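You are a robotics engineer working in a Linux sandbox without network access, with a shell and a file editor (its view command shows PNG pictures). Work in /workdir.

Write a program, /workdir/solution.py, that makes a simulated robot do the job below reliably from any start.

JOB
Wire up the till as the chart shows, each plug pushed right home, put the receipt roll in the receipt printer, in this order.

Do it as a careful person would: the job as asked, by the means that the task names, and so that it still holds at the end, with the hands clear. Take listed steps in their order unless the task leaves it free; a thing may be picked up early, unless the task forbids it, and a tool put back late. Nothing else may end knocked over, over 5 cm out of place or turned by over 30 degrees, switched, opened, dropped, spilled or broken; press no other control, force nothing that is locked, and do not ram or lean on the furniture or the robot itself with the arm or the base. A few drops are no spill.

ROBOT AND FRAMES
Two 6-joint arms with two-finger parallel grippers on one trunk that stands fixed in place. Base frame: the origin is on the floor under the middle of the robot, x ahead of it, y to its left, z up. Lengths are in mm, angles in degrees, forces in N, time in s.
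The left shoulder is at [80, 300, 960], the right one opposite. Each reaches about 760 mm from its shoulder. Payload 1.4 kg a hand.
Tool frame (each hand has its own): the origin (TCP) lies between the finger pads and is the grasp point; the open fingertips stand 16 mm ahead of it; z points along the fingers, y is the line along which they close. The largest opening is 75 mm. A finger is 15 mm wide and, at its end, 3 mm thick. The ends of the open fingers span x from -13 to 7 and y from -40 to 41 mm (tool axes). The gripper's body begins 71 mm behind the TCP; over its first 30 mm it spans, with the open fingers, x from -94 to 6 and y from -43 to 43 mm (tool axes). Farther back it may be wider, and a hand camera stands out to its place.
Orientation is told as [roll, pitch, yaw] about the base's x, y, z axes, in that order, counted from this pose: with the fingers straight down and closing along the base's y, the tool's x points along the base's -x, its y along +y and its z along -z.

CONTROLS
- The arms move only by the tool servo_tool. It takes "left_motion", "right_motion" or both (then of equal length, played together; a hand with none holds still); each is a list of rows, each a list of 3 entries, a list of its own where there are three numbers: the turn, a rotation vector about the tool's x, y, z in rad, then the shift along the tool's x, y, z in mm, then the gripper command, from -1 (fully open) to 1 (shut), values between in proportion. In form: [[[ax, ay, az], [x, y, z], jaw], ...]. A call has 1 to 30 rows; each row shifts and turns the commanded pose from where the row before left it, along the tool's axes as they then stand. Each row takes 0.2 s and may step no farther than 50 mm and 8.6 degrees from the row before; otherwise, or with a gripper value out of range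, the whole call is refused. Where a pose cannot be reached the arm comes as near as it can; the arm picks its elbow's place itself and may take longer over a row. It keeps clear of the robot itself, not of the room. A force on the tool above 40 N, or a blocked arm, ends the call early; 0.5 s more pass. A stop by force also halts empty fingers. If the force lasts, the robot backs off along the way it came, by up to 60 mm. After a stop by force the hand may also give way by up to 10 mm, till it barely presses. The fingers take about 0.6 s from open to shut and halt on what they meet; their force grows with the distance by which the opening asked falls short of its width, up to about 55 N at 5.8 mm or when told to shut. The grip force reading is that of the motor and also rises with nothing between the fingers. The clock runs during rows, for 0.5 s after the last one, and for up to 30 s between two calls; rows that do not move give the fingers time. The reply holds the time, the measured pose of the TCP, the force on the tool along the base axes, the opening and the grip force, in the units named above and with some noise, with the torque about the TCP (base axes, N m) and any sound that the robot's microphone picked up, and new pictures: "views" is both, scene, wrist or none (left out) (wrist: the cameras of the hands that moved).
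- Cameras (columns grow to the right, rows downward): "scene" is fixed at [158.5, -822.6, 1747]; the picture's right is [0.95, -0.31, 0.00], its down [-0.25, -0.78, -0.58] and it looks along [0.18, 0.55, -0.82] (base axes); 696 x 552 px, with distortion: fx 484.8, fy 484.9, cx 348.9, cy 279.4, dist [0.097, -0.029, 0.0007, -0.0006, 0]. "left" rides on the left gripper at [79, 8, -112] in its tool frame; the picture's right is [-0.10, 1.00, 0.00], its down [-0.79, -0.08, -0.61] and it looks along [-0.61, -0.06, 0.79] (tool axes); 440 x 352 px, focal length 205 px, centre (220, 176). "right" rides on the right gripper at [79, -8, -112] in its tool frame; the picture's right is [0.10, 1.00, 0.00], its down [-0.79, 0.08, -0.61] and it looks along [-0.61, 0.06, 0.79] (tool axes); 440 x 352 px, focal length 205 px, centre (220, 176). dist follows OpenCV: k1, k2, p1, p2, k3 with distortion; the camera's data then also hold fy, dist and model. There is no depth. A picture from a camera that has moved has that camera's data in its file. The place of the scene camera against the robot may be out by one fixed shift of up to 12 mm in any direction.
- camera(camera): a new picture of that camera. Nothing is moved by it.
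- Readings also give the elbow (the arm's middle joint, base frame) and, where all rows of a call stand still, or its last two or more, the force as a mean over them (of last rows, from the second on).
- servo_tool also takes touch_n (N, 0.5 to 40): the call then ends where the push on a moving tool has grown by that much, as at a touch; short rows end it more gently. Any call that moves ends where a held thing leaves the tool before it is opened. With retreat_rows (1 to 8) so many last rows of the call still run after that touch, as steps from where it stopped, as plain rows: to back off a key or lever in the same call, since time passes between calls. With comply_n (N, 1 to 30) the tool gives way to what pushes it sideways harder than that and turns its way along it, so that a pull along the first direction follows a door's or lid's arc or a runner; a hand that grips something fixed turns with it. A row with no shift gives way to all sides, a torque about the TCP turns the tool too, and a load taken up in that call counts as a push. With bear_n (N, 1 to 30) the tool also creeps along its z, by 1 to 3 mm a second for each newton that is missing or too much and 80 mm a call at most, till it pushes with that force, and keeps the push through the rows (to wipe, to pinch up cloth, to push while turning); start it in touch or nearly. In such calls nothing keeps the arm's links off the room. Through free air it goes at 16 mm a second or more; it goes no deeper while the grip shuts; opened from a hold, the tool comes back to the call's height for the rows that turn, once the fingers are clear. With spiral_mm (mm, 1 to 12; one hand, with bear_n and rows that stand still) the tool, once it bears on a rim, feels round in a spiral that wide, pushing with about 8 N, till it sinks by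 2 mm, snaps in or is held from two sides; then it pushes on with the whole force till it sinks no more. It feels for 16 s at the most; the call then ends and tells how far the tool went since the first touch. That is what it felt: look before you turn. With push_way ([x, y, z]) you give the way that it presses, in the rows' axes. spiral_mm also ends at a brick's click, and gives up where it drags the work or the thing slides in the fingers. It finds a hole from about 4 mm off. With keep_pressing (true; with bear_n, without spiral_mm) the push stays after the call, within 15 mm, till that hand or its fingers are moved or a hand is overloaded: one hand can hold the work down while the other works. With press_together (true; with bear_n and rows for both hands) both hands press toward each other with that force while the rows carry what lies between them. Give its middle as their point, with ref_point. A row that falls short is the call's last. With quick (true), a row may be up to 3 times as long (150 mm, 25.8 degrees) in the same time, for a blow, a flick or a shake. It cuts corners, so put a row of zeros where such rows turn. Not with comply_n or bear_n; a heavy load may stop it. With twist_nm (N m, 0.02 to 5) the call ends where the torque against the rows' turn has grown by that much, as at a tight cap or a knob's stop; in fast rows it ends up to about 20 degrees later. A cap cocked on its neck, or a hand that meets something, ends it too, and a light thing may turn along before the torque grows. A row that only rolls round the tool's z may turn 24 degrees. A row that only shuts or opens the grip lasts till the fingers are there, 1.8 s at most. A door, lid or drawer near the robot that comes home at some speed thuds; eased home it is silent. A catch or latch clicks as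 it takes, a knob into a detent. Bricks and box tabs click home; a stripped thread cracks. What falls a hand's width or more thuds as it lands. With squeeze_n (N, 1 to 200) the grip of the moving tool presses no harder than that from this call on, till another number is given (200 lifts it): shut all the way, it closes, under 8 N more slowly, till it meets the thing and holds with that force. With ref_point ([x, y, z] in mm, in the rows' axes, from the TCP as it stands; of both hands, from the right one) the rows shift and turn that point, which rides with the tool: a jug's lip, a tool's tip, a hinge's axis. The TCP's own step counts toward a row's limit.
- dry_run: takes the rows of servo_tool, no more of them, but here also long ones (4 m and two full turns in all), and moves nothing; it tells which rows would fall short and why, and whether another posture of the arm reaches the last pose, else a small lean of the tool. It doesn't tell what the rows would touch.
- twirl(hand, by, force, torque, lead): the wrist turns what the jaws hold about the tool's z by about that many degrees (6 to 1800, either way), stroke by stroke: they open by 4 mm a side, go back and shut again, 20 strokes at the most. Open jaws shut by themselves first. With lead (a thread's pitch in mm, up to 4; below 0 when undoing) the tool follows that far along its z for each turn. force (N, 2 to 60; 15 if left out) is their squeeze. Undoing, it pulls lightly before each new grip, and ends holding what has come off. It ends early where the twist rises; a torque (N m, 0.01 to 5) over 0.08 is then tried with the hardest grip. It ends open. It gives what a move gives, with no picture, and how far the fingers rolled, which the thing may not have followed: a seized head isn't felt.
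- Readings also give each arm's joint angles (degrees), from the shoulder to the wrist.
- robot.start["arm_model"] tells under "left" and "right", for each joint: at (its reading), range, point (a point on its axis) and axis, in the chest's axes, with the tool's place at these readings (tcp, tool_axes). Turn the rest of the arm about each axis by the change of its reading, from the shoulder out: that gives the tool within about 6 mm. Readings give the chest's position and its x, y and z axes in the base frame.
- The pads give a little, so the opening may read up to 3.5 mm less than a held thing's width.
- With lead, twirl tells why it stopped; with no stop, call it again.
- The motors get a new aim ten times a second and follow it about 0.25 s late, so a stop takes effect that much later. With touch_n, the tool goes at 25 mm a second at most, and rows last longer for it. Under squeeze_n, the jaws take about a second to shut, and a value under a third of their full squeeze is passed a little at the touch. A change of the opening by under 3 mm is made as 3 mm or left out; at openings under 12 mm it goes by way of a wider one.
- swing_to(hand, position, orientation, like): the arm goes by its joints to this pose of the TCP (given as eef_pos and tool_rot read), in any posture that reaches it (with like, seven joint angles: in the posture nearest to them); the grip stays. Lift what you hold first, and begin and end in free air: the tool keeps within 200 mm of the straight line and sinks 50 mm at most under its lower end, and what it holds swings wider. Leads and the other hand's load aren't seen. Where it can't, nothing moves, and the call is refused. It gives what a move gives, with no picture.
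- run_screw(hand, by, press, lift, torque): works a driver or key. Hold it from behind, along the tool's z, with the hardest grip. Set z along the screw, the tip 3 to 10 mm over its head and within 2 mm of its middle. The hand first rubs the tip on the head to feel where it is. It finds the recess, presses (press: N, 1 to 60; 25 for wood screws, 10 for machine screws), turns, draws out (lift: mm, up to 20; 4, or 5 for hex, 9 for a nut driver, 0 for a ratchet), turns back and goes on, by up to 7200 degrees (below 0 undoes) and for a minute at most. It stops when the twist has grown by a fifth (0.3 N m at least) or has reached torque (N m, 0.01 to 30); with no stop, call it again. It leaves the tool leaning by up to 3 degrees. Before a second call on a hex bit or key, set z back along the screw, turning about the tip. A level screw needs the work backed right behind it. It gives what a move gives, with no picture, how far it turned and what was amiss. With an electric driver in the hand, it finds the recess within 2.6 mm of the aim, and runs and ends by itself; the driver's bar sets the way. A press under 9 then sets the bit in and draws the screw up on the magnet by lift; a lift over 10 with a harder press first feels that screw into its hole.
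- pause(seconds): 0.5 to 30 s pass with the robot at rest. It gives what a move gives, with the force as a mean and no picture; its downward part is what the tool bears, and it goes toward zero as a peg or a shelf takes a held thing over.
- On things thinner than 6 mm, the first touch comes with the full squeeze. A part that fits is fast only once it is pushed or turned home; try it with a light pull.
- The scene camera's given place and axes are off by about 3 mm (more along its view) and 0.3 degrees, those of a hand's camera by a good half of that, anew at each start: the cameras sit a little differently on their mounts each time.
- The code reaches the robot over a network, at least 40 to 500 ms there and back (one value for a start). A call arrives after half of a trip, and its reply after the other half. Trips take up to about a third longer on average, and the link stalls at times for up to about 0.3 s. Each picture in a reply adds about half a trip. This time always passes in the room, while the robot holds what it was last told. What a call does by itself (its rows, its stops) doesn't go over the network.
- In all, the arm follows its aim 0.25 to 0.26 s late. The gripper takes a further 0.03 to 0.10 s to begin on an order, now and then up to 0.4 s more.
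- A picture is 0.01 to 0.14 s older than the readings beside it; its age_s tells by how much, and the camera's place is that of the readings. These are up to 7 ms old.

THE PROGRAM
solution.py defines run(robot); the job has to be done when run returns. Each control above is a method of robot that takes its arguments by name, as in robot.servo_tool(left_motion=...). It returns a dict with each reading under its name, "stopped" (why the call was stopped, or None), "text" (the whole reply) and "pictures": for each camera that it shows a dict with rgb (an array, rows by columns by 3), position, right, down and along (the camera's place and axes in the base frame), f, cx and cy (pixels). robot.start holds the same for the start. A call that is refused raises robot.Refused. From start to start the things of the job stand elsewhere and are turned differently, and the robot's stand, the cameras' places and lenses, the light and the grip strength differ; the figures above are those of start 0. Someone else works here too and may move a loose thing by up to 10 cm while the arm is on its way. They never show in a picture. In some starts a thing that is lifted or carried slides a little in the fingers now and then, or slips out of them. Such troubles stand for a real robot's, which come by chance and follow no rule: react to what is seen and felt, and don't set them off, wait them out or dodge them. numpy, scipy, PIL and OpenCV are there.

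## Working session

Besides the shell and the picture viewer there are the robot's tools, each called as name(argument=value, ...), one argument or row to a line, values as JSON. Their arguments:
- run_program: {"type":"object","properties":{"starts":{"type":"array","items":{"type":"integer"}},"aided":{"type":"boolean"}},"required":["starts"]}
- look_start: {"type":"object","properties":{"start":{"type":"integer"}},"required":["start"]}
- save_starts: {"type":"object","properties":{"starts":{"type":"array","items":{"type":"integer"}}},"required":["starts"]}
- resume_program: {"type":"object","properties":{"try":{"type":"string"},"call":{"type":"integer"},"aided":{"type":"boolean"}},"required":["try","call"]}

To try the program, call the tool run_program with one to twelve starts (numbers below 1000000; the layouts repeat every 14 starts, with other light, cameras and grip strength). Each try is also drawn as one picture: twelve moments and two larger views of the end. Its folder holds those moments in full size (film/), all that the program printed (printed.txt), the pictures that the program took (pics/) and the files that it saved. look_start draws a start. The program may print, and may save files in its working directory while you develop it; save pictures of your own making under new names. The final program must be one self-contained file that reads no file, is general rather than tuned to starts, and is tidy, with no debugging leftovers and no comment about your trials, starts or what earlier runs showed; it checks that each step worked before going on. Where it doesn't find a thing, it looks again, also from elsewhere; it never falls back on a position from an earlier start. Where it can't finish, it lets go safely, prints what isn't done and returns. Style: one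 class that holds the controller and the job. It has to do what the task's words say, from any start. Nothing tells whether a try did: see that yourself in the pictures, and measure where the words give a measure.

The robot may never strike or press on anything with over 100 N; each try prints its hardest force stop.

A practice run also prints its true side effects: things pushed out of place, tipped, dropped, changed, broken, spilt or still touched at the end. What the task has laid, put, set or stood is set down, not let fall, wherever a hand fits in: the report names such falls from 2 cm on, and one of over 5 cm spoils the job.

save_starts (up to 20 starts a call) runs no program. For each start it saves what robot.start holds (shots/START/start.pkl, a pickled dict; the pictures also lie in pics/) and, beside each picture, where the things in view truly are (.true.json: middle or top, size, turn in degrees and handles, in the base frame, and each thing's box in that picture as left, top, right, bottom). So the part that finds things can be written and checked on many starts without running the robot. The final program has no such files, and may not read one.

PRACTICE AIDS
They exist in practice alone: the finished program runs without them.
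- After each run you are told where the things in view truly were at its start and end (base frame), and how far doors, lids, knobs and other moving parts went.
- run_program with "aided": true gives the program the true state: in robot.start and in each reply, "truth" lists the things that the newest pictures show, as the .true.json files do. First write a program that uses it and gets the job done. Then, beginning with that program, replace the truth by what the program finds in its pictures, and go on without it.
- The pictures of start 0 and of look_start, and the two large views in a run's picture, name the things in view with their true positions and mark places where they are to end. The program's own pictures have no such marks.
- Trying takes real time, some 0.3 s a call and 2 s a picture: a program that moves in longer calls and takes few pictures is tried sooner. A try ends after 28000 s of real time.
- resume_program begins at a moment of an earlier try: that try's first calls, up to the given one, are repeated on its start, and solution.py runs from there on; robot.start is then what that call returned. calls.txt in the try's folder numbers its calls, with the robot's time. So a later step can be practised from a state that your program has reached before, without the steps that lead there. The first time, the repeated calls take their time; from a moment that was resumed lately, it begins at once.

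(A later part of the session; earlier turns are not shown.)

```bash
cd /workdir; ls; wc -l src/*.py; cat build.sh; cat src/f_job.py
```

```text
__pycache__
build.sh
dev
pics
runs
shots
solution.py
src
src_v1
src_v2
src_v3
src_v4
src_v5
start0
   289 src/a_model.py
    90 src/b_scene.py
   147 src/c_marks.py
   220 src/d_plugs.py
   411 src/e_core.py
   752 src/f_job.py
  1909 total
#!/bin/bash
# build.sh [extra dev file]: src/*.py -> dev/main.py ; solution.py = main + dbg + extra ; "final" = main only
cd /workdir; cat src/*.py > dev/main.py
if [ "$1" = final ]; then cp dev/main.py solution.py; else cat dev/main.py dev/dbg.py dev/$1 > solution.py; fi
python -m py_compile solution.py
    # ------------------------------------------------------------ finding the things

    def find_till(self):
        """Place the till roughly from whole pictures, then exactly from its sockets."""
        pictures = self.robot.start["pictures"]
        for _ in range(3):
            views = [make_view(pictures[name]) for name in ("left", "right", "scene")]
            for view, arm in zip(views, self.arms):
                self.mask_gripper(view, arm)
            for place in rough_places(views)[:2]:
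                self.rough = self.till = place
                for arm in self.arms:
                    self.lock_on(arm)
                if self.fixes:
                    return
            pictures = {name: self.robot.camera(camera=name)["pictures"][name] for name in pictures}
        raise Setback("the till was not found")

    def lock_on(self, arm):
        """Look at the sockets from several sides, to learn how this arm truly stands to them."""
        middle = np.clip(0.6 * self.hand(arm)[1, 3] - 20, -200, 60)
        arm.opening, seen = 3, 0
        for x, aside, z, yaw, tilt in ((-130, 0, 175, 0, 30), (-100, -40, 115, -25, 40), (-100, 40, 115, 25, 40),
                                       (-190, 0, 175, 0, 40), (-170, -100, 175, 15, 45), (-230, -60, 150, -10, 50)):
            pose = frame((x, middle + aside, z), hand_axes(yaw, tilt))
            if seen < 3 and (seen or z > 140) and self.reaches(arm, [pose]):
                try:
                    self.travel(arm, pose, z)
                    seen += self.look(arm).marks > 1
                except Setback:
                    continue
        arm.ready, arm.rest = seen > 1, arm.joints
        if self.fixes:
            self.park(arm)

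    def arms_for(self, *points):
        """The arms that can work, each with the cost of using it at these points, the best first."""
        costs = [(sum(abs(carry(self.till, point)[1] - arm.points[0][1]) for point in points) / 60 + 2 * arm.parked, arm)
                 for arm in self.arms if arm.ready]
        return sorted(costs, key=lambda item: item[0])

    def look_at(self, point, yaw=0.0):
        """Look down on a point of the table and note what lies there."""
        for (tilt, ahead), (_, arm) in product(((0, 15), (20, 70), (40, 170)), self.arms_for(point)):
            for way in (yaw, self.bearing(arm, point)):
                place = np.r_[point[:2], 165] - euler(yaw=way)[:, 0] * ahead
                pose = frame(np.minimum(place, [-110, 400, 165]), hand_axes(way, tilt))
                if pose[0, 3] > place[0] - 35 and self.clearances(arm, [pose], 3)[0] > 20 and self.reaches(arm, [pose]):
                    self.turn_to(arm)
                    arm.opening = 3
                    self.travel(arm, pose)
                    return self.note_table(self.look(arm))

    def note_table(self, view):
        """Bring the list of loose plugs, the roll's place and the map of litter up to date."""
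        roll = spot_roll(view)
        if roll and (self.roll is None or roll.share > 0.6):
            self.roll = SimpleNamespace(kind="roll", pose=roll.pose)
        plugged = [plug for plug in self.plugs if plug.socket]
        covered = [carry(plug.pose, parts_of(plug.kind)[0] * [1.5, 1, 1]) for plug in plugged]
        if self.roll:
            covered.append(carry(self.roll.pose, parts_of("roll")[0] * 1.15))
        shown, paints, found = read_table(view, covered)
        loose = [SimpleNamespace(kind=colour, pose=fit.pose, socket=None, share=fit.share, fresh=True)
                 for colour, fit in found]
        for plug in self.plugs:
            around = carry(plug.pose, lattice([-20, 0, 20], [-12, 12], [0])[:, :, 0])
            if not (plug.socket or sample(shown.astype(np.float32), grid_cells(around)).min() > 0.5):
                plug.share *= 0.9
                loose.append(plug)
        self.plugs = plugged
        for plug in sorted(loose, key=lambda plug: -plug.share):
            alike = [other for other in self.plugs if other.kind == plug.kind]
            if len(alike) < 2 and all(other.socket or distance(other.pose, plug.pose) > 25 for other in alike):
                self.plugs.append(plug)
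        for colour, paint in paints.items():
            others = np.max([other for other in paints.values() if other is not paint], 0)
            bare = shown & ((cv2.dilate(others, np.ones((5, 5))) < 0.5) | (paint > 0.5))  # no other lead can hide it there
            self.litter[colour][bare] = paint[bare] > 0.5

    def search(self, found, near=None):
        """Look over the table from one place after another until found() holds."""
        places = [(-130, 280, 0), (-130, -20, 0), (-130, -280, 0), (-130, -500, 0), (-90, 400, -20),
                  (-190, 130, 20), (-70, 130, -20), (-190, -380, -20), (-70, -150, 20), (-60, -570, 25)]
        for x, y, yaw in places if near is None else sorted(places, key=lambda place: abs(place[1] - near[1])):
            if found():
                break
            self.look_at(np.array([x, y, 0.0]), yaw)
        return found()

    def review(self, plug):
        """Look at a plug again that may have moved; True if that was needed."""
        if plug.fresh:
            return False
        plug.fresh = True
        self.look_at(plug.pose[:3, 3])
        return True

    def loose_ends(self, colour):
        return [plug for plug in self.plugs if plug.kind == colour and not plug.socket]

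    def under_loop(self, point):
        """How much a point is under a lead that hangs between two sockets, from 0 to 1."""
        ends = Counter(plug.kind for plug in self.plugs if plug.socket)
        apart = min([box_distance(point, *loop_of(colour)) for colour in ends if ends[colour] == 2], default=np.inf)
        return np.clip(1 - apart / 55, 0, 1)

    # ------------------------------------------------------------ choosing how to take a plug

    def litter_at(self, plug, pose, xs, ys):
        """How much of these points round a plug's pose is covered by other leads."""
        cells = grid_cells(carry(lying(plug.kind, *pose[:2, 3], heading(pose)), lattice(xs, ys, [0])[:, :, 0]))
        return np.max([sample(paint, cells) for colour, paint in self.litter.items() if colour != plug.kind], 0).mean()

    def strain(self, pose):
        """The cost of working at a pose where the nearer arm is folded tight or stretched far."""
        reach = min(np.linalg.norm(carry(self.till, pose[:3, 3])[:2] - arm.points[0][:2]) for arm in self.arms)
        return max(0, 270 - reach, 0.7 * (reach - 570))

    def grips(self, plug, pose, arm, options):
        """Those of the options (cost, grip) that this arm can use on a plug at this pose, the best first."""
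        (width, height), boxes, rated = girth(plug.kind, pose), self.obstacles(arm), []
        others = np.array([other.pose[:3, 3] for other in self.plugs if other is not plug] + [BAY])
        for cost, grip in options:
            hand, xs = grip_pose(plug.kind, pose, grip), grip.slide + np.r_[-6:13:3]
            beside = np.linspace(width / 2 + 2, (width + grip.room) / 2 + 5, 6)
            litter = self.litter_at(plug, pose, xs, np.r_[-beside, beside]) * is_loose(pose)
            if litter > 0.035 and not grip.lift and self.boldness < 3:
                continue  # the fingers would pinch another lead
            cost += litter * (30 if grip.lift else 100) + self.litter_at(plug, pose, xs, [-4, 0, 4]) * 60
            cost += 12 * (np.linalg.norm(others - (hand @ arm.mount)[:3, 3], axis=1).min() < 45)
            highest = grip.lift + (width + grip.room / 2) * abs(hand[:3, 1] @ pose[:3, 1 + (not on_side(pose))])
            cost += 3 * max(0, highest + 5 - height)
            cost += 40 * self.under_loop(pose[:3, 3]) + 10 * self.under_loop((hand @ arm.mount)[:3, 3])
            rated.append((cost + 4 * self.boldness * self.dice.random(), grip, hand))
        for cost, grip, hand in sorted(rated, key=lambda item: item[0]):
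            way = [hand, shifted(hand, [0, 0, 30]), self.hover(hand)]
            if self.clearances(arm, way, width + grip.room, boxes=boxes).min() > 4 and self.reaches(arm, way):
                if self.joints_for(arm, hand)[2] > PICKING_ELBOW:
                    yield cost, grip

    @staticmethod
    def hover(hand):
        """The pose from which the hand comes down to a grip: above and behind it, and off the devices' faces."""
        return shifted(hand, hand[:3, 0] * [27, 27, 0] + [-np.clip(hand[0, 3] + 60, 0, 25), 0, 70])

    def stand_off(self, arm, socket, in_hand):
        """The hand's pose before a socket, if possible with the held plug seen against a plain face; or None."""
        for depth, above in ((-40, -19 if socket.startswith("till") else 5), (-25, 12), (-15, 35)):
            pose = seated(socket, depth, (0, above)) @ inverse(in_hand)
            if self.reaches(arm, [pose]):
                return pose

    def seat_cost(self, arm, socket, kind, in_hand):
        """How tight it is for this arm to push a plug home that it holds like this; None if it cannot."""
        way = [pose @ inverse(in_hand) for pose in (seated(socket), seated(socket, -16), seated(socket, -10, (0, 25)))]
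        joints = self.joints_for(arm, way[0])
        if (joints is None or joints[2] < PUSHING_ELBOW or not self.reaches(arm, way, joints)
                or self.stand_off(arm, socket, in_hand) is None):
            return None
        pushing = joints + self.give(arm, joints, 24 * AHEAD, tip_of(kind, in_hand))
        clearance = self.clearances(arm, way, breadth(kind, in_hand)).min()
        if clearance > 4 and ((arm.limits[0] < pushing) & (pushing < arm.limits[1])).all():
            return max(0, 9.5 - clearance) + max(0, 75 - joints[2]) / 6

    def holds(self, arm, socket, pose):
        """The grips on a plug at this pose with which this arm can push it home in a socket, as (cost, grip)."""
        kind, found = SOCKETS[socket][0], []
        for group in HOLDS:
            for tilt, lean, slide in [] if found and not self.boldness else group:
                grip = Grip(tilt, lean + roll_of(pose), 0, 22, slide, 0)
                cost = self.seat_cost(arm, socket, kind, clamped(grip_pose(kind, pose, grip), pose))
                if cost is not None:
                    found.append((cost + abs(tilt - 43) / 2 + abs(slide + 3) / 2, grip))
        return found

    def in_reach(self, socket):
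        """Whether a plug can go straight from the table to this socket."""
        return any(self.holds(arm, socket, lying(SOCKETS[socket][0], -150, 0, 0)) for arm in self.arms if arm.ready)

    def plan_grip(self, plug, pose, socket):
        """The best (cost, arm, grip) to take a plug at this pose straight to a socket, or None."""
        if on_side(pose):
            return None
        roll, plans = roll_of(pose), []
        leans = roll + np.array([0, 9, -9] + [-np.copysign(16, roll)] * int(abs(roll) > 20))
        to_serve = [SOCKETS[name][1] for name in self.open_sockets() if SOCKETS[name][0] == plug.kind]
        for arm_cost, arm in self.arms_for(pose[:3, 3], *to_serve):
            if plans and arm_cost > plans[0][0]:
                break
            options = self.holds(arm, socket, pose)
            if is_loose(pose):  # it lines itself up, so the hand may be turned a little
                options = [(cost + abs(lean - 0.65 * roll) / 2 + abs(skew) / 4 + abs(22 - abs(lean) / 2 - room) / 5
                            + 6 * bool(lean), grip._replace(lean=lean, skew=skew, room=room))
                           for (cost, grip), lean, skew, room in product(options, leans, (0, 12, -12), (22, 12))]
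            plans += [(arm_cost + cost, arm, grip) for cost, grip in islice(self.grips(plug, pose, arm, options), 1)]
        return min(plans, key=lambda plan: plan[0], default=None)

    def anchor(self, plug):
        """Where a plug's lead is fast, if its other end is in a socket."""
        return next((carry(other.pose, (-27, 0, 0)) for other in self.plugs
                     if other.kind == plug.kind and other.socket and other is not plug), None)

    def free_places(self, plug, near):
        """Poses on the open table, near this one, to which a plug's lead lets it go, the best first.

        A lead that is fast at its other end twists the less, the straighter it runs."""
        rated, anchor = [], self.anchor(plug)
        xs = np.unique(np.clip(near[0, 3] + np.array([-100, -50, -25, 0, 25, 50, 100]), -195, -70))
        for x, aside, turning in product(xs, np.r_[-210:211:30], np.r_[-120:121:30]):
            place = lying(plug.kind, x, near[1, 3] + aside, heading(near) + turning)
            cost = distance(place, near) / 10 + abs(turning) / 8
            if anchor is not None:
                way = carry(place, (-27, 0, 0)) - anchor
                if np.linalg.norm(way) > LEAD_LENGTH - 25:
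                    continue
                cost += (LEAD_LENGTH - way @ place[:3, 0]) / (5 if on_side(plug.pose) else 15)
            cost += 150 * self.litter_at(plug, place, np.r_[-24:31:6], np.r_[-24:25:4]) + self.strain(place)
            cost += 40 * self.under_loop(place[:3, 3]) + max(0, TABLE_FRONT + 25 - carry(place, (-110, 0, 0))[0]) / 2
            rated.append((cost, place))
        return [place for _, place in sorted(rated, key=lambda item: item[0])]

    def landing(self, arm, kind, in_hand, place, roll):
        """The hand's pose that sets a plug down at a place with this roll, or None if the arm cannot do that."""
        hand, width = place @ frame(axes=euler(roll)) @ inverse(in_hand), PLUG[kind][1]
        corners = np.vstack([carry(in_hand, parts_of(kind)[0]), *finger_corners(width)])
        hand = shifted(hand, [0, 0, -carry(hand, corners)[:, 2].min()])
        way = [hand, shifted(hand, [0, 0, 25] - 30 * hand[:3, 2])]
        if (self.under_loop(carry(hand, (-10, 0, -90))) < 0.8 and self.clearances(arm, way, width + 4).min() > 2
                and self.reaches(arm, way)):
            return hand

    def plan_shift(self, plug, socket):
        """How to move a plug to a place from where it can be taken for a socket: (arm, grip, place, roll), or None.

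        A plug that lies on its side is set down tipped so far that it falls flat."""
        roll, rolls, tilts, height = roll_of(plug.pose), [0], (35, 20, 0), girth(plug.kind, plug.pose)[1]
        if on_side(plug.pose):
            roll, rolls, tilts = roll - np.copysign(90, roll), np.copysign([35, 145], roll), (0,)
< truncated lines 268-477 >
...socket)
            self.settle(arm, self.seating(arm, socket, -4, offset), AHEAD, 2, 2)
            self.look(arm)
            self.settle(arm, self.seating(arm, socket, 0, offset), AHEAD, 1.3, 5, beyond=3.5, force=3)
            touch = self.nose(arm)[0]
            if self.push_home(arm, socket, offset):
                return
            if self.nose(arm)[0] < touch + 1.5:
                ray = plug.gripped[:3, 3] / np.linalg.norm(plug.gripped[:3, 3])
                plug.gripped = shifted(plug.gripped, -0.7 * self.nose(arm)[0] * ray)
            else:
                binds += 1
            plug.known = False
            self.draw_back(arm)
            self.follow(arm, [before], 12)
            if binds == 2:
                break
        raise Setback(f"a {plug.kind} plug did not go into the {socket} socket")

    def push_home(self, arm, socket, offset=(0, 0)):
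        """Push with growing force until the plug snaps in, and let go; False if it stands on the socket's rim."""
        plug, first = arm.held, self.nose(arm)[0]
        for force in PUSHES:
            self.press(arm, self.seating(arm, socket, self.nose(arm)[0] + 2.5, offset), force)
            if self.reply["text"].rfind("snap") > self.reply["text"].rfind("pop"):
                if self.reply["stopped"]:  # the hand has backed off, and may have taken the plug along
                    self.press(arm, self.seating(arm, socket, self.nose(arm)[0] + 2.5, offset), PUSHES[1])
                plug.socket, plug.pose = socket, seated(socket)
                self.let_go(arm)
                self.in_doubt |= self.inspect(plug, self.look(arm)) > HOME_WITHIN
                return True
            depth, *aside = self.nose(arm) - SOCKETS[socket][1]
            if np.hypot(*aside) > 4.5 or (force[0] > 20 and depth < first + 1.5):
                break
        return False

    def draw_back(self, arm):
        """Pull the held plug straight off the nearest socket, no harder than needed."""
        socket = min(SOCKETS, key=lambda name: np.linalg.norm(SOCKETS[name][1] - self.nose(arm)))
        for force in (2, 5, 9, 14, 20, 26):
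            depth, *aside = self.nose(arm) - SOCKETS[socket][1]
            if depth > -4 and np.hypot(*aside) < 25:
                self.press(arm, self.seating(arm, socket, depth - 6, aside if force == 2 else (0, 0.5)), -force * AHEAD)
        if depth > -15 and np.hypot(*aside) < 25:
            self.follow(arm, [self.seating(arm, socket, -25, (0, 3))], 8)

    def inspect(self, plug, view):
        """How far a plug stands out of its socket in this view; infinite if it is not seen there."""
        home = seated(plug.socket)
        fit = best_fit(fit_outline(view, shifted(home, -out * AHEAD), plug.kind, spread(2.5, 0.7, 0.5, 1, 1.5, 1.5), (4, 2.5, 1.5))
                       for out in (0, 4, 8))
        return home[0, 3] - fit.pose[0, 3] if fit.share > 0.4 else np.inf

    def stands_out(self, plug):
        """How far a plug stands out of its socket; if it seems to, it is looked at from other sides too."""
        outs = []
        for (_, arm), yaw in product(self.arms_for(plug.pose[:3, 3]), (0, 25, -25, 45)):
            pose = frame(plug.pose[:3, 3] + euler(yaw=yaw) @ [-60, 0, 0] + [0, 0, 85], hand_axes(yaw, 25))
            if self.clearances(arm, [pose], 50)[0] > 12 and self.reaches(arm, [pose]):
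                self.turn_to(arm)
                arm.opening = 50
                self.travel(arm, pose, 160)
                outs.append(self.inspect(plug, self.look(arm)))
                if outs[-1] < HOME_WITHIN or len(outs) == 3:
                    break
        return min(outs, default=0)

    def take_seated(self, plug, bound_for):
        """Grip a plug that sits in a socket, so as to push it home in that or another; gives the arm that has it."""
        known, socket, plug.socket = self.plugs, plug.socket, None
        try:
            plan = self.plan_grip(plug, plug.pose, bound_for)
            if not plan:
                raise Setback(f"the plug in the {socket} socket cannot be gripped")
            self.pick(plan[1], plug, plan[2])
        except Setback:
            self.plugs, plug.socket, plug.pose = known, socket, seated(socket)
            raise
        return plan[1]

    def check_plugs(self):
        """Look at every plug that should be home; push in one that stands out, and forget one that is gone."""
        for plug in sorted((plug for plug in self.plugs if plug.socket), key=lambda plug: -plug.pose[1, 3]):
            out, socket = self.stands_out(plug), plug.socket
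            if out == np.inf:
                self.plugs = [other for other in self.plugs if other is not plug]
            elif out > HOME_WITHIN:
                plug.pose = shifted(plug.pose, -out * AHEAD)
                arm = self.take_seated(plug, socket)
                if not self.push_home(arm, socket):
                    self.draw_back(arm)
                    self.plug_in(arm, socket)
        self.in_doubt = False

    def lay_anew(self, plug):
        """Pull out a lead whose free end cannot be had, lay it out afresh and plug it in again."""
        socket, arm = plug.socket, self.take_seated(plug, plug.socket)
        self.draw_back(arm)
        self.plug_in(arm, self.lay_out(arm, socket))

    def move_over(self, plug, socket):
        """Take a plug by its corners, which only a socket lets the fingers do, and move it to another socket."""
        arm = self.take_seated(plug, socket)
        plug.known = True  # the socket has placed it in the fingers more exactly than a picture would
        self.draw_back(arm)
        try:
            self.plug_in(arm, socket)
        except Setback:
            self.plug_in(arm, fellow(socket))
            raise

    # ------------------------------------------------------------ the wiring, step by step

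    def open_sockets(self):
        """The sockets that still lack a plug, in the order to serve them."""
        return [socket for socket in ORDER if all(plug.socket != socket for plug in self.plugs)]

    def advance(self, socket):
        """Bring a loose plug to a socket, or nearer to that; False if none can be had."""
        plans = [(self.plan_grip(plug, plug.pose, socket), plug) for plug in self.loose_ends(SOCKETS[socket][0])]
        plans.sort(key=lambda item: item[0][0] if item[0] else 50 + 40 * self.under_loop(item[1].pose[:3, 3]))
        plan, plug = plans[0]
        if self.review(plug):
            return True
        if not (plan and (is_plain(plan[2]) or self.boldness)) and self.shift([plug for _, plug in plans], socket):
            self.setbacks[socket] += 0.5
            return True
        if plan:
            _, arm, grip = plan
            self.pick(arm, plug, grip)
            self.plug_in(arm, self.lay_out(arm, socket) if self.anchor(plug) is None else socket)
        return bool(plan)

    def work_on(self, socket):
        """Take the next step toward having a plug in this socket."""
        colour, place, _ = SOCKETS[socket]
        fast = [plug for plug in self.plugs if plug.kind == colour and plug.socket]
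        if not self.in_reach(socket):
            if fast:
                return self.move_over(fast[0], socket)
            socket = fellow(socket)
        stuck = fast and self.setbacks[socket] > 5 * (1 + self.setbacks[colour])
        if stuck or not (self.search(lambda: self.loose_ends(colour), place) and self.advance(socket)):
            self.plugs = [plug for plug in self.plugs if plug.socket or plug.kind != colour]
            if not fast:
                raise Setback(f"no {colour} plug is within reach")
            self.setbacks.update([colour, socket])
            self.lay_anew(fast[0])

    def attempt(self, name, step, *arguments):
        """Try a step; after each setback, its choices are varied more boldly."""
        self.boldness = min(int(self.setbacks[name]), 3)
        try:
            step(*arguments)
        except (Setback, np.linalg.LinAlgError) as setback:
            self.setbacks[name] += 1
            self.recover(setback)

    def recover(self, setback):
        """After a setback, leave the hands empty and off the table."""
        print(f"Setback: {setback}.")
        for arm in self.arms:
            for _ in range(4):
                with suppress(Setback):
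                    self.unload(arm)
                    break

    def unload(self, arm):
        """Set down what is still in a hand."""
        thing = arm.held
        if thing and arm.width < 2.5:
            thing.pose, arm.held = shifted(thing.pose, (self.hand(arm) - thing.pose)[:3, 3] * [1, 1, 0]), None
            self.roll = None if thing is self.roll else self.roll
        if not arm.held:
            if self.hand(arm)[2, 3] < 60:
                self.let_go(arm)
            return
        thing.width = arm.width
        if thing is self.roll:
            self.set_roll_down(arm, thing.pose)
        else:
            self.draw_back(arm)
            anchored = self.anchor(thing) is not None and is_loose(thing.pose)
            places = self.free_places(thing, thing.pose if anchored else self.hand(arm) @ self.in_hand(arm))
            self.lay_down(arm, places, 90 * (abs(self.in_hand(arm)[1, 1]) < 0.7))

    def wire_up(self):
        """Serve the sockets one by one; the plugs are checked at the end, and when one may have come out."""
        checked = False
        while True:
            sockets = [socket for socket in self.open_sockets() if self.setbacks[socket] < PATIENCE]
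            if (self.in_doubt or not (sockets or checked)) and self.setbacks["check"] < PATIENCE:
                self.in_doubt = checked = True
                self.attempt("check", self.check_plugs)
            elif sockets:
                checked = False
                self.setbacks[sockets[0]] += 0.1
                self.attempt(sockets[0], self.work_on, sockets[0])
            else:
                return

    # ------------------------------------------------------------ the roll

    def roll_landing(self, arm, in_hand, place):
        """The hand's pose that lays the roll at a place, or None if the arm cannot do that."""
        for skew, tilt in product((0, 180), (22, 35, 10, 45, 0)):
            axes = hand_axes(heading(place) + skew, tilt)
            hand = frame(place[:3, 3] - axes @ in_hand[:3, 3], axes)
            if self.reaches(arm, [hand, shifted(hand, [0, 0, 80])]):
                return hand

    def plan_roll_grip(self):
        """The arm and the grip with which to take the roll by its end faces."""
        pose = self.roll.pose
        for (_, arm), skew, tilt in product(self.arms_for(pose[:3, 3], BAY), (0, 180), (22, 35, 10, 0)):
            grip = Grip(tilt, 0, skew, FULL_OPENING - ROLL_WIDTH, 0, 5)
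            hand = grip_pose("roll", pose, grip)
            if (self.clearances(arm, [hand], FULL_OPENING, boxes=self.obstacles(arm)[:-1])[0] > 3
                    and self.reaches(arm, [hand, self.hover(hand)])
                    and self.roll_landing(arm, clamped(hand, pose), frame(BAY)) is not None):
                return arm, grip
        self.roll = None
        raise Setback("the roll lies out of reach")

    def take_roll(self):
        """Grip the roll, after a look that tells whether it is still there; gives the arm that has it."""
        roll, (arm, grip) = self.roll, self.plan_roll_grip()
        self.turn_to(arm)
        arm.opening = FULL_OPENING
        self.travel(arm, self.hover(grip_pose("roll", roll.pose, grip)), 140)
        for height in (35, 0):
            view, self.roll = self.look(arm), None
            fit = fit_outline(view, roll.pose, "roll", spread(5, 5, 2, 0.5, 0.5, 6), (9, 5, 3, 2))
            if fit.share < 0.4 or distance(fit.pose, roll.pose) > 15:
                self.note_table(view)
                raise Setback("the roll is not where it was")
            self.roll, roll.pose = roll, fit.pose
            self.follow(arm, [shifted(grip_pose("roll", roll.pose, grip), [0, 0, height + 10])], 12)
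            self.settle(arm, shifted(grip_pose("roll", roll.pose, grip), [0, 0, height]), DOWN, 3, 2)
        self.set_jaws(arm, 0, squeeze_n=25)
        if abs(arm.width - ROLL_WIDTH) > 5:
            self.roll = None
            raise Setback("the fingers missed the roll")
        self.note_grip(arm, roll)
        return arm

    def set_roll_down(self, arm, place):
        """Carry the held roll over a place, lower it until it lies there, and let go."""
        def landing(height):
            hand = self.roll_landing(arm, self.in_hand(arm), place)
            if hand is None:
                raise Setback("the roll's place is out of reach")
            return shifted(hand, [0, 0, height])

        self.travel(arm, landing(55), 125)
        self.look(arm)
        self.settle(arm, landing(45), DOWN, 3, 3)
        self.look(arm)
        self.follow(arm, [landing(10)], 10)
        self.follow(arm, [landing(-4)], 4)
        self.let_go(arm, 10)

    def check_bay(self):
        """Look whether the roll lies in the printer."""
        for (_, arm), tilt in product(self.arms_for(BAY), (22, 35, 45)):
            pose = frame(BAY + [-15, 0, 75], hand_axes(0, tilt))
            if self.reaches(arm, [pose]):
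                self.turn_to(arm)
                arm.opening = FULL_OPENING
                self.travel(arm, pose, 135)
                view = self.look(arm)
                fit = best_fit(fit_outline(view, frame(BAY + [x, 0, 0]), "roll", spread(5, 8, 2, 0.5, 0.5, 8), (9, 5, 3, 2))
                               for x in (0, -10, 10))
                if fit.share > 0.45 and (abs(fit.pose[:3, 3] - BAY) < [20, 30, 12]).all():
                    self.roll_loaded = True
                    return
        self.roll = None
        raise Setback("the roll is not in the printer")

    def load_roll(self):
        if self.search(lambda: self.roll, BAY):
            self.set_roll_down(self.take_roll(), frame(BAY))
        self.check_bay()

    # ------------------------------------------------------------ the whole job

    def run(self):
        self.attempt("till", self.find_till)
        if any(arm.ready for arm in self.arms):
            self.attempt("search", self.search, lambda: len(self.plugs) == len(SOCKETS))
            self.wire_up()
            while not (self.open_sockets() or self.roll_loaded) and self.setbacks["roll"] < PATIENCE:
                self.attempt("roll", self.load_roll)
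            if self.in_doubt:
                self.wire_up()
            for arm in self.arms * 2:
                self.attempt("park", self.park, arm)
        undone = [f"no plug is home in the {socket} socket" for socket in self.open_sockets()]
        undone += [] if self.roll_loaded else ["the roll is not in the printer"]
        print("Not done: " + "; ".join(undone) + "." if undone else "The till is wired up and the roll is in the printer.")


def run(robot):
    TillJob(robot).run()
```

```bash
cd /workdir; sed -n 262,480p src/f_job.py
```

```text
        self.look_at(plug.pose[:3, 3])
        raise Setback(f"a {plug.kind} plug is not where it was")

    def close_in(self, arm, plug, grip):
        """Bring the open fingers round a plug on the table, looking as they come nearer."""
        def above(height):
            return shifted(grip_pose(plug.kind, plug.pose, grip), [0, 0, height])

        self.travel(arm, self.hover(above(0)), 130)
        fit = fit_lying(self.look(arm), plug.pose, plug.kind, (0, 30, -30), ((0, 0), (6, 0), (-6, 0), (0, 6), (0, -6)), 16)
        if fit.share < 0.45:
            self.lose(plug)
        planned, plug.pose, plug.fresh = plug.pose, fit.pose, True
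        if distance(fit.pose, planned) > 12 or (fit.pose[:3, 0] @ planned[:3, 0] < 0.96):
            raise Setback(f"a {plug.kind} plug has moved")
        if abs(roll_of(fit.pose) - roll_of(planned)) % 165 > 15 or abs(fit.pose[2, 0] - planned[2, 0]) > 0.15:
            raise Setback(f"a {plug.kind} plug lies tipped")
        self.follow(arm, [above(28)], 15)
        self.settle(arm, above(20), DOWN, 3, 2)
        fit = fit_outline(self.look(arm), plug.pose, plug.kind, spread(1.5, 2, 1.5, 0.5, 0.5, 2), (6, 3, 2, 1.5))
        if fit.share < 0.15:
            self.lose(plug)
        if fit.share > 0.4:
            plug.pose = fit.pose
        self.settle(arm, above(0), DOWN, 1.8, 3, beyond=2.5 * (is_loose(plug.pose) and not grip.lift))

    def pick(self, arm, plug, grip, squarely=True):
        """Grip a plug, gently at first: the fingers' opening tells whether they have it alone, and by which faces."""
        self.turn_to(arm)
        arm.opening = girth(plug.kind, plug.pose)[0] + grip.room
        self.close_in(arm, plug, grip)
        self.set_jaws(arm, 0, squeeze_n=12)
        width, height = breadth(plug.kind, clamped(self.hand(arm), plug.pose)), girth(plug.kind, plug.pose)[1]
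        if arm.width < (width + 1.5 if squarely else np.hypot(width, height) - 1.5):
            self.set_jaws(arm, 0, squeeze_n=200)
            if abs(arm.width + 1 - width) < 1:
                return self.note_grip(arm, plug)
            if abs(arm.width + 1 - height) < 0.7:
                plug.pose = lying(plug.kind, *plug.pose[:2, 3], heading(plug.pose), roll_of(plug.pose) + 90)
                raise Setback(f"a {plug.kind} plug lies on another face than it seemed to")
            if not squarely and arm.width > (2.5 if grip.slide == BY_THE_CORD else min(width, height) - 2):
                return self.note_grip(arm, plug)
        plug.fresh = False
        raise Setback(f"the fingers missed a {plug.kind} plug")

    def note_grip(self, arm, thing):
        thing.gripped = inverse(nudged(arm.mount, self.errors[arm.errors][9:])) @ clamped(self.hand(arm), thing.pose)
        arm.held, thing.in_camera, thing.width = thing, thing.gripped, arm.width
        thing.sightings, thing.known, thing.cant = [], False, 0
        for plug in self.plugs:
            plug.fresh = False

    def slack_pull(self, arm):
        """The shift toward its other end that keeps the held plug's lead slack as it is lifted."""
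        anchor = self.anchor(arm.held)
        way = np.zeros(3) if anchor is None else (anchor - self.hand(arm)[:3, 3]) * [1, 1, 0]
        return way * max(0, 1 - 0.77 * LEAD_LENGTH / max(np.linalg.norm(way), 1))

    def lay_down(self, arm, places, roll):
        """Set the held plug down at the first of these places that the arm can reach."""
        for place in places:
            hand = self.landing(arm, arm.held.kind, self.in_hand(arm), place, roll)
            if hand is not None:
                self.travel(arm, shifted(hand, [0, 0, 22]), 45, self.slack_pull(arm))
                self.follow(arm, [shifted(hand, DOWN)], 8)
                return self.let_go(arm)
        raise Setback(f"there is no place for a {arm.held.kind} plug")

    def let_go(self, arm, room=14):
        """Open the fingers a little and draw the hand away, backward and, as far as the arm reaches, up."""
        thing, hand = arm.held, self.hand(arm)
        if thing and thing.kind != "roll" and not thing.socket:
            thing.pose = hand @ self.in_hand(arm)
        arm.held = None
        self.set_jaws(arm, min(FULL_OPENING, max(arm.opening, arm.width + room)))
        back = shifted(hand, [0, 0, 8] - 25 * hand[:3, 2])
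        for way in [back, shifted(back, [0, 0, 30])], [back], [shifted(hand, [-30, 0, 12])]:
            if self.joints_for(arm, way[-1], arm.joints, 2) is not None:
                return self.follow(arm, way, 12)

    def shift(self, plugs, socket):
        """Move one of these plugs to where it can be taken better; False if there is no way to."""
        for plug in plugs:
            plan = self.plan_shift(plug, socket)
            if plan and not self.review(plug):
                arm, grip, place, roll = plan
                self.pick(arm, plug, grip, squarely=False)
                self.lay_down(arm, [place], roll)
            if plan:
                return True
        return False

    def laying_way(self, arm, socket, place):
        """The hand's poses that lift the held lead clear and lay it from this place toward a socket, or None.

        A plug that could come to rest on its narrow side is toppled over its broad one, then dragged into line."""
        def holding(x, y, z, yaw, pitch):
            return frame((x, y, z), euler(0, pitch, yaw)) @ frame((72, 0, 0)) @ inverse(self.in_hand(arm))

        hand, (x, y), side = self.hand(arm), place[:2, 3], np.sign(heading(place))
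        end, (_, width, height, _, _) = SOCKETS[socket][1][1] + side * 25, PLUG[arm.held.kind]
        for above, yaw, pitch, share in product((35, 10), -side * np.array([45, 20, 0, -25, -50]), (-20, -40), (0, 0.5, 1)):
            if height < width < 1.3 * height:
                foot = np.array([max(x, -150), y + side * 55])
                stops = [(*foot, HANGING + above), (*foot, HANGING), (*foot + euler(yaw=yaw)[:2, 0] * 60, 280),
                         (x + 20, y + 0.27 * (end - y), 235)]
            else:
                stops = [(x, y + side * 20, HANGING + above), (x, y + side * 20, HANGING), (x, y + 0.27 * (end - y), 250)]
            lifting = min(hand[1, 3] + share * (y - hand[1, 3]) / 2, 290)
            hands = [shifted(hand, [-10, 0, 100]),
                     holding(np.clip(hand[0, 3], -170, -130), lifting, HANGING + above, share * yaw, pitch),
                     *(holding(*stop, yaw, pitch) for stop in stops),
                     holding(x, y + 0.65 * (end - y), 165, yaw, pitch / 2), holding(x / 2 - 75, end, 100, yaw, 0)]
            way = [pose for a, b in zip([hand] + hands, hands) for pose in between(a, b, 40, 8)]
            if all(self.reaches(arm, [pose]) for pose in hands[2:0:-1]) and self.reaches(arm, way, arm.joints):
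                clearances = self.clearances(arm, way, arm.width)
                if clearances[:3].min() > -2 and clearances[3:].min() > 12:
                    return hands

    def lay_out(self, arm, socket):
        """Lift a loose lead clear of the others and lay it so that its far end is easy to take next.

        The best side for that is the right, where no leads hang yet. Gives the socket for the held end:
        this one, unless the far end is much better off with the lead the other way round."""
        plug, rated = arm.held, []
        far = SimpleNamespace(kind=plug.kind, socket=None, share=0.5, fresh=False)
        self.plugs = [other for other in self.plugs if other.kind != plug.kind or other is plug]
        firsts = [socket] + [fellow(socket)] * (self.seat_cost(arm, fellow(socket), plug.kind, self.in_hand(arm)) is not None)
        for first, side, x, slack in product(firsts, (1, -1), (-135, -150, -110, -166, -185), (0, 50, 100)):
            place = lying(plug.kind, x, SOCKETS[first][1][1] + side * (325 + 0.55 * x - slack), side * 70)
            litter = sum(100 * self.litter_at(far, place, np.r_[-40:41:8], np.r_[-wide:wide + 1:3]) for wide in (21, 39))
            cost = (abs(x + 135) / 8 + 1.2 * slack + litter
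                    + 60 * self.under_loop(place[:3, 3]) + 60 * (side > 0) + 110 * (first != socket) + self.strain(place))
            rated.append((cost, first, place))
        for _, first, far.pose in sorted(rated, key=lambda item: item[0]):
            second = fellow(first) if self.in_reach(fellow(first)) else first
            way = self.plan_grip(far, far.pose, second) and self.laying_way(arm, first, far.pose)
            if way:
                self.plugs.append(far)
                arm.parked = False
                self.follow(arm, way[:3], 25)
                self.drive(arm, [], still=12)  # the lead stops swinging
                self.follow(arm, way[3:], 18)
                return first
        return socket

    # ------------------------------------------------------------ plugging in

    def nose(self, arm):
        """Where the tip of the held plug's nose is."""
        return tip_of(arm.held.kind, self.hand(arm) @ self.in_hand(arm))

    def seating(self, arm, socket, depth, offset=(0, 0)):
        """The hand's pose with the held plug's nose so deep in a socket."""
        play = -SIDE_PLAY * np.sin(np.radians(self.bearing(arm, SOCKETS[socket][1])))
        return seated(socket, depth, np.add(offset, (play, 0)), arm.held.cant) @ inverse(self.in_hand(arm))

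    def take_bearings(self, arm, socket, before):
        """Look from a pose before a socket; if no mark shows there, look from higher up as well."""
        if not self.look(arm).marks:
            for aside in (0, -35, 35):
                with suppress(Setback):
                    self.travel(arm, self.seating(arm, socket, -55, (aside, 55)), 0)
                    if self.look(arm).marks > 1:
                        break
            self.travel(arm, before, 0)
            self.look(arm)

    def choose_cant(self, arm, socket):
        """Pitch the held plug against its socket as little as gives the hand room and reach to push it home."""
        for arm.held.cant in (0, 2, -2, 4, -4):
            home = self.seating(arm, socket, None)
            if self.joints_for(arm, home, arm.joints) is not None and self.clearances(arm, [home], arm.width)[0] > 3.5:
                return
        raise Setback(f"a {arm.held.kind} plug sits askew in the fingers")

    def plug_in(self, arm, socket):
        """Carry the held plug to a socket, line it up by sight and push it home."""
        plug, binds = arm.held, 0
        before = self.stand_off(arm, socket, self.in_hand(arm))
        if before is None:
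            raise Setback(f"a {plug.kind} plug sits askew in the fingers")
        self.travel(arm, before, max(SOCKETS[socket][1][2] + 25, 95), self.slack_pull(arm))
        for offset in ((0, 0.5), (0, 0.5), (1.2, 1.5), (-1.2, -0.5), (-1.2, 1.5), (1.2, -0.5)):
            self.take_bearings(arm, socket, before)
            self.settle(arm, self.seating(arm, socket, -10, (0, -2)), AHEAD, 3, 2)
            self.look(arm)
            self.choose_cant(arm, socket)
            self.settle(arm, self.seating(arm, socket, -4, offset), AHEAD, 2, 2)
            self.look(arm)
            self.settle(arm, self.seating(arm, socket, 0, offset), AHEAD, 1.3, 5, beyond=3.5, force=3)
            touch = self.nose(arm)[0]
            if self.push_home(arm, socket, offset):
                return
            if self.nose(arm)[0] < touch + 1.5:
                ray = plug.gripped[:3, 3] / np.linalg.norm(plug.gripped[:3, 3])
                plug.gripped = shifted(plug.gripped, -0.7 * self.nose(arm)[0] * ray)
            else:
                binds += 1
            plug.known = False
            self.draw_back(arm)
            self.follow(arm, [before], 12)
            if binds == 2:
                break
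        raise Setback(f"a {plug.kind} plug did not go into the {socket} socket")

    def push_home(self, arm, socket, offset=(0, 0)):
        """Push with growing force until the plug snaps in, and let go; False if it stands on the socket's rim."""
        plug, first = arm.held, self.nose(arm)[0]
        for force in PUSHES:
            self.press(arm, self.seating(arm, socket, self.nose(arm)[0] + 2.5, offset), force)
            if self.reply["text"].rfind("snap") > self.reply["text"].rfind("pop"):
                if self.reply["stopped"]:  # the hand has backed off, and may have taken the plug along
                    self.press(arm, self.seating(arm, socket, self.nose(arm)[0] + 2.5, offset), PUSHES[1])
                plug.socket, plug.pose = socket, seated(socket)
                self.let_go(arm)
                self.in_doubt |= self.inspect(plug, self.look(arm)) > HOME_WITHIN
                return True
            depth, *aside = self.nose(arm) - SOCKETS[socket][1]
```

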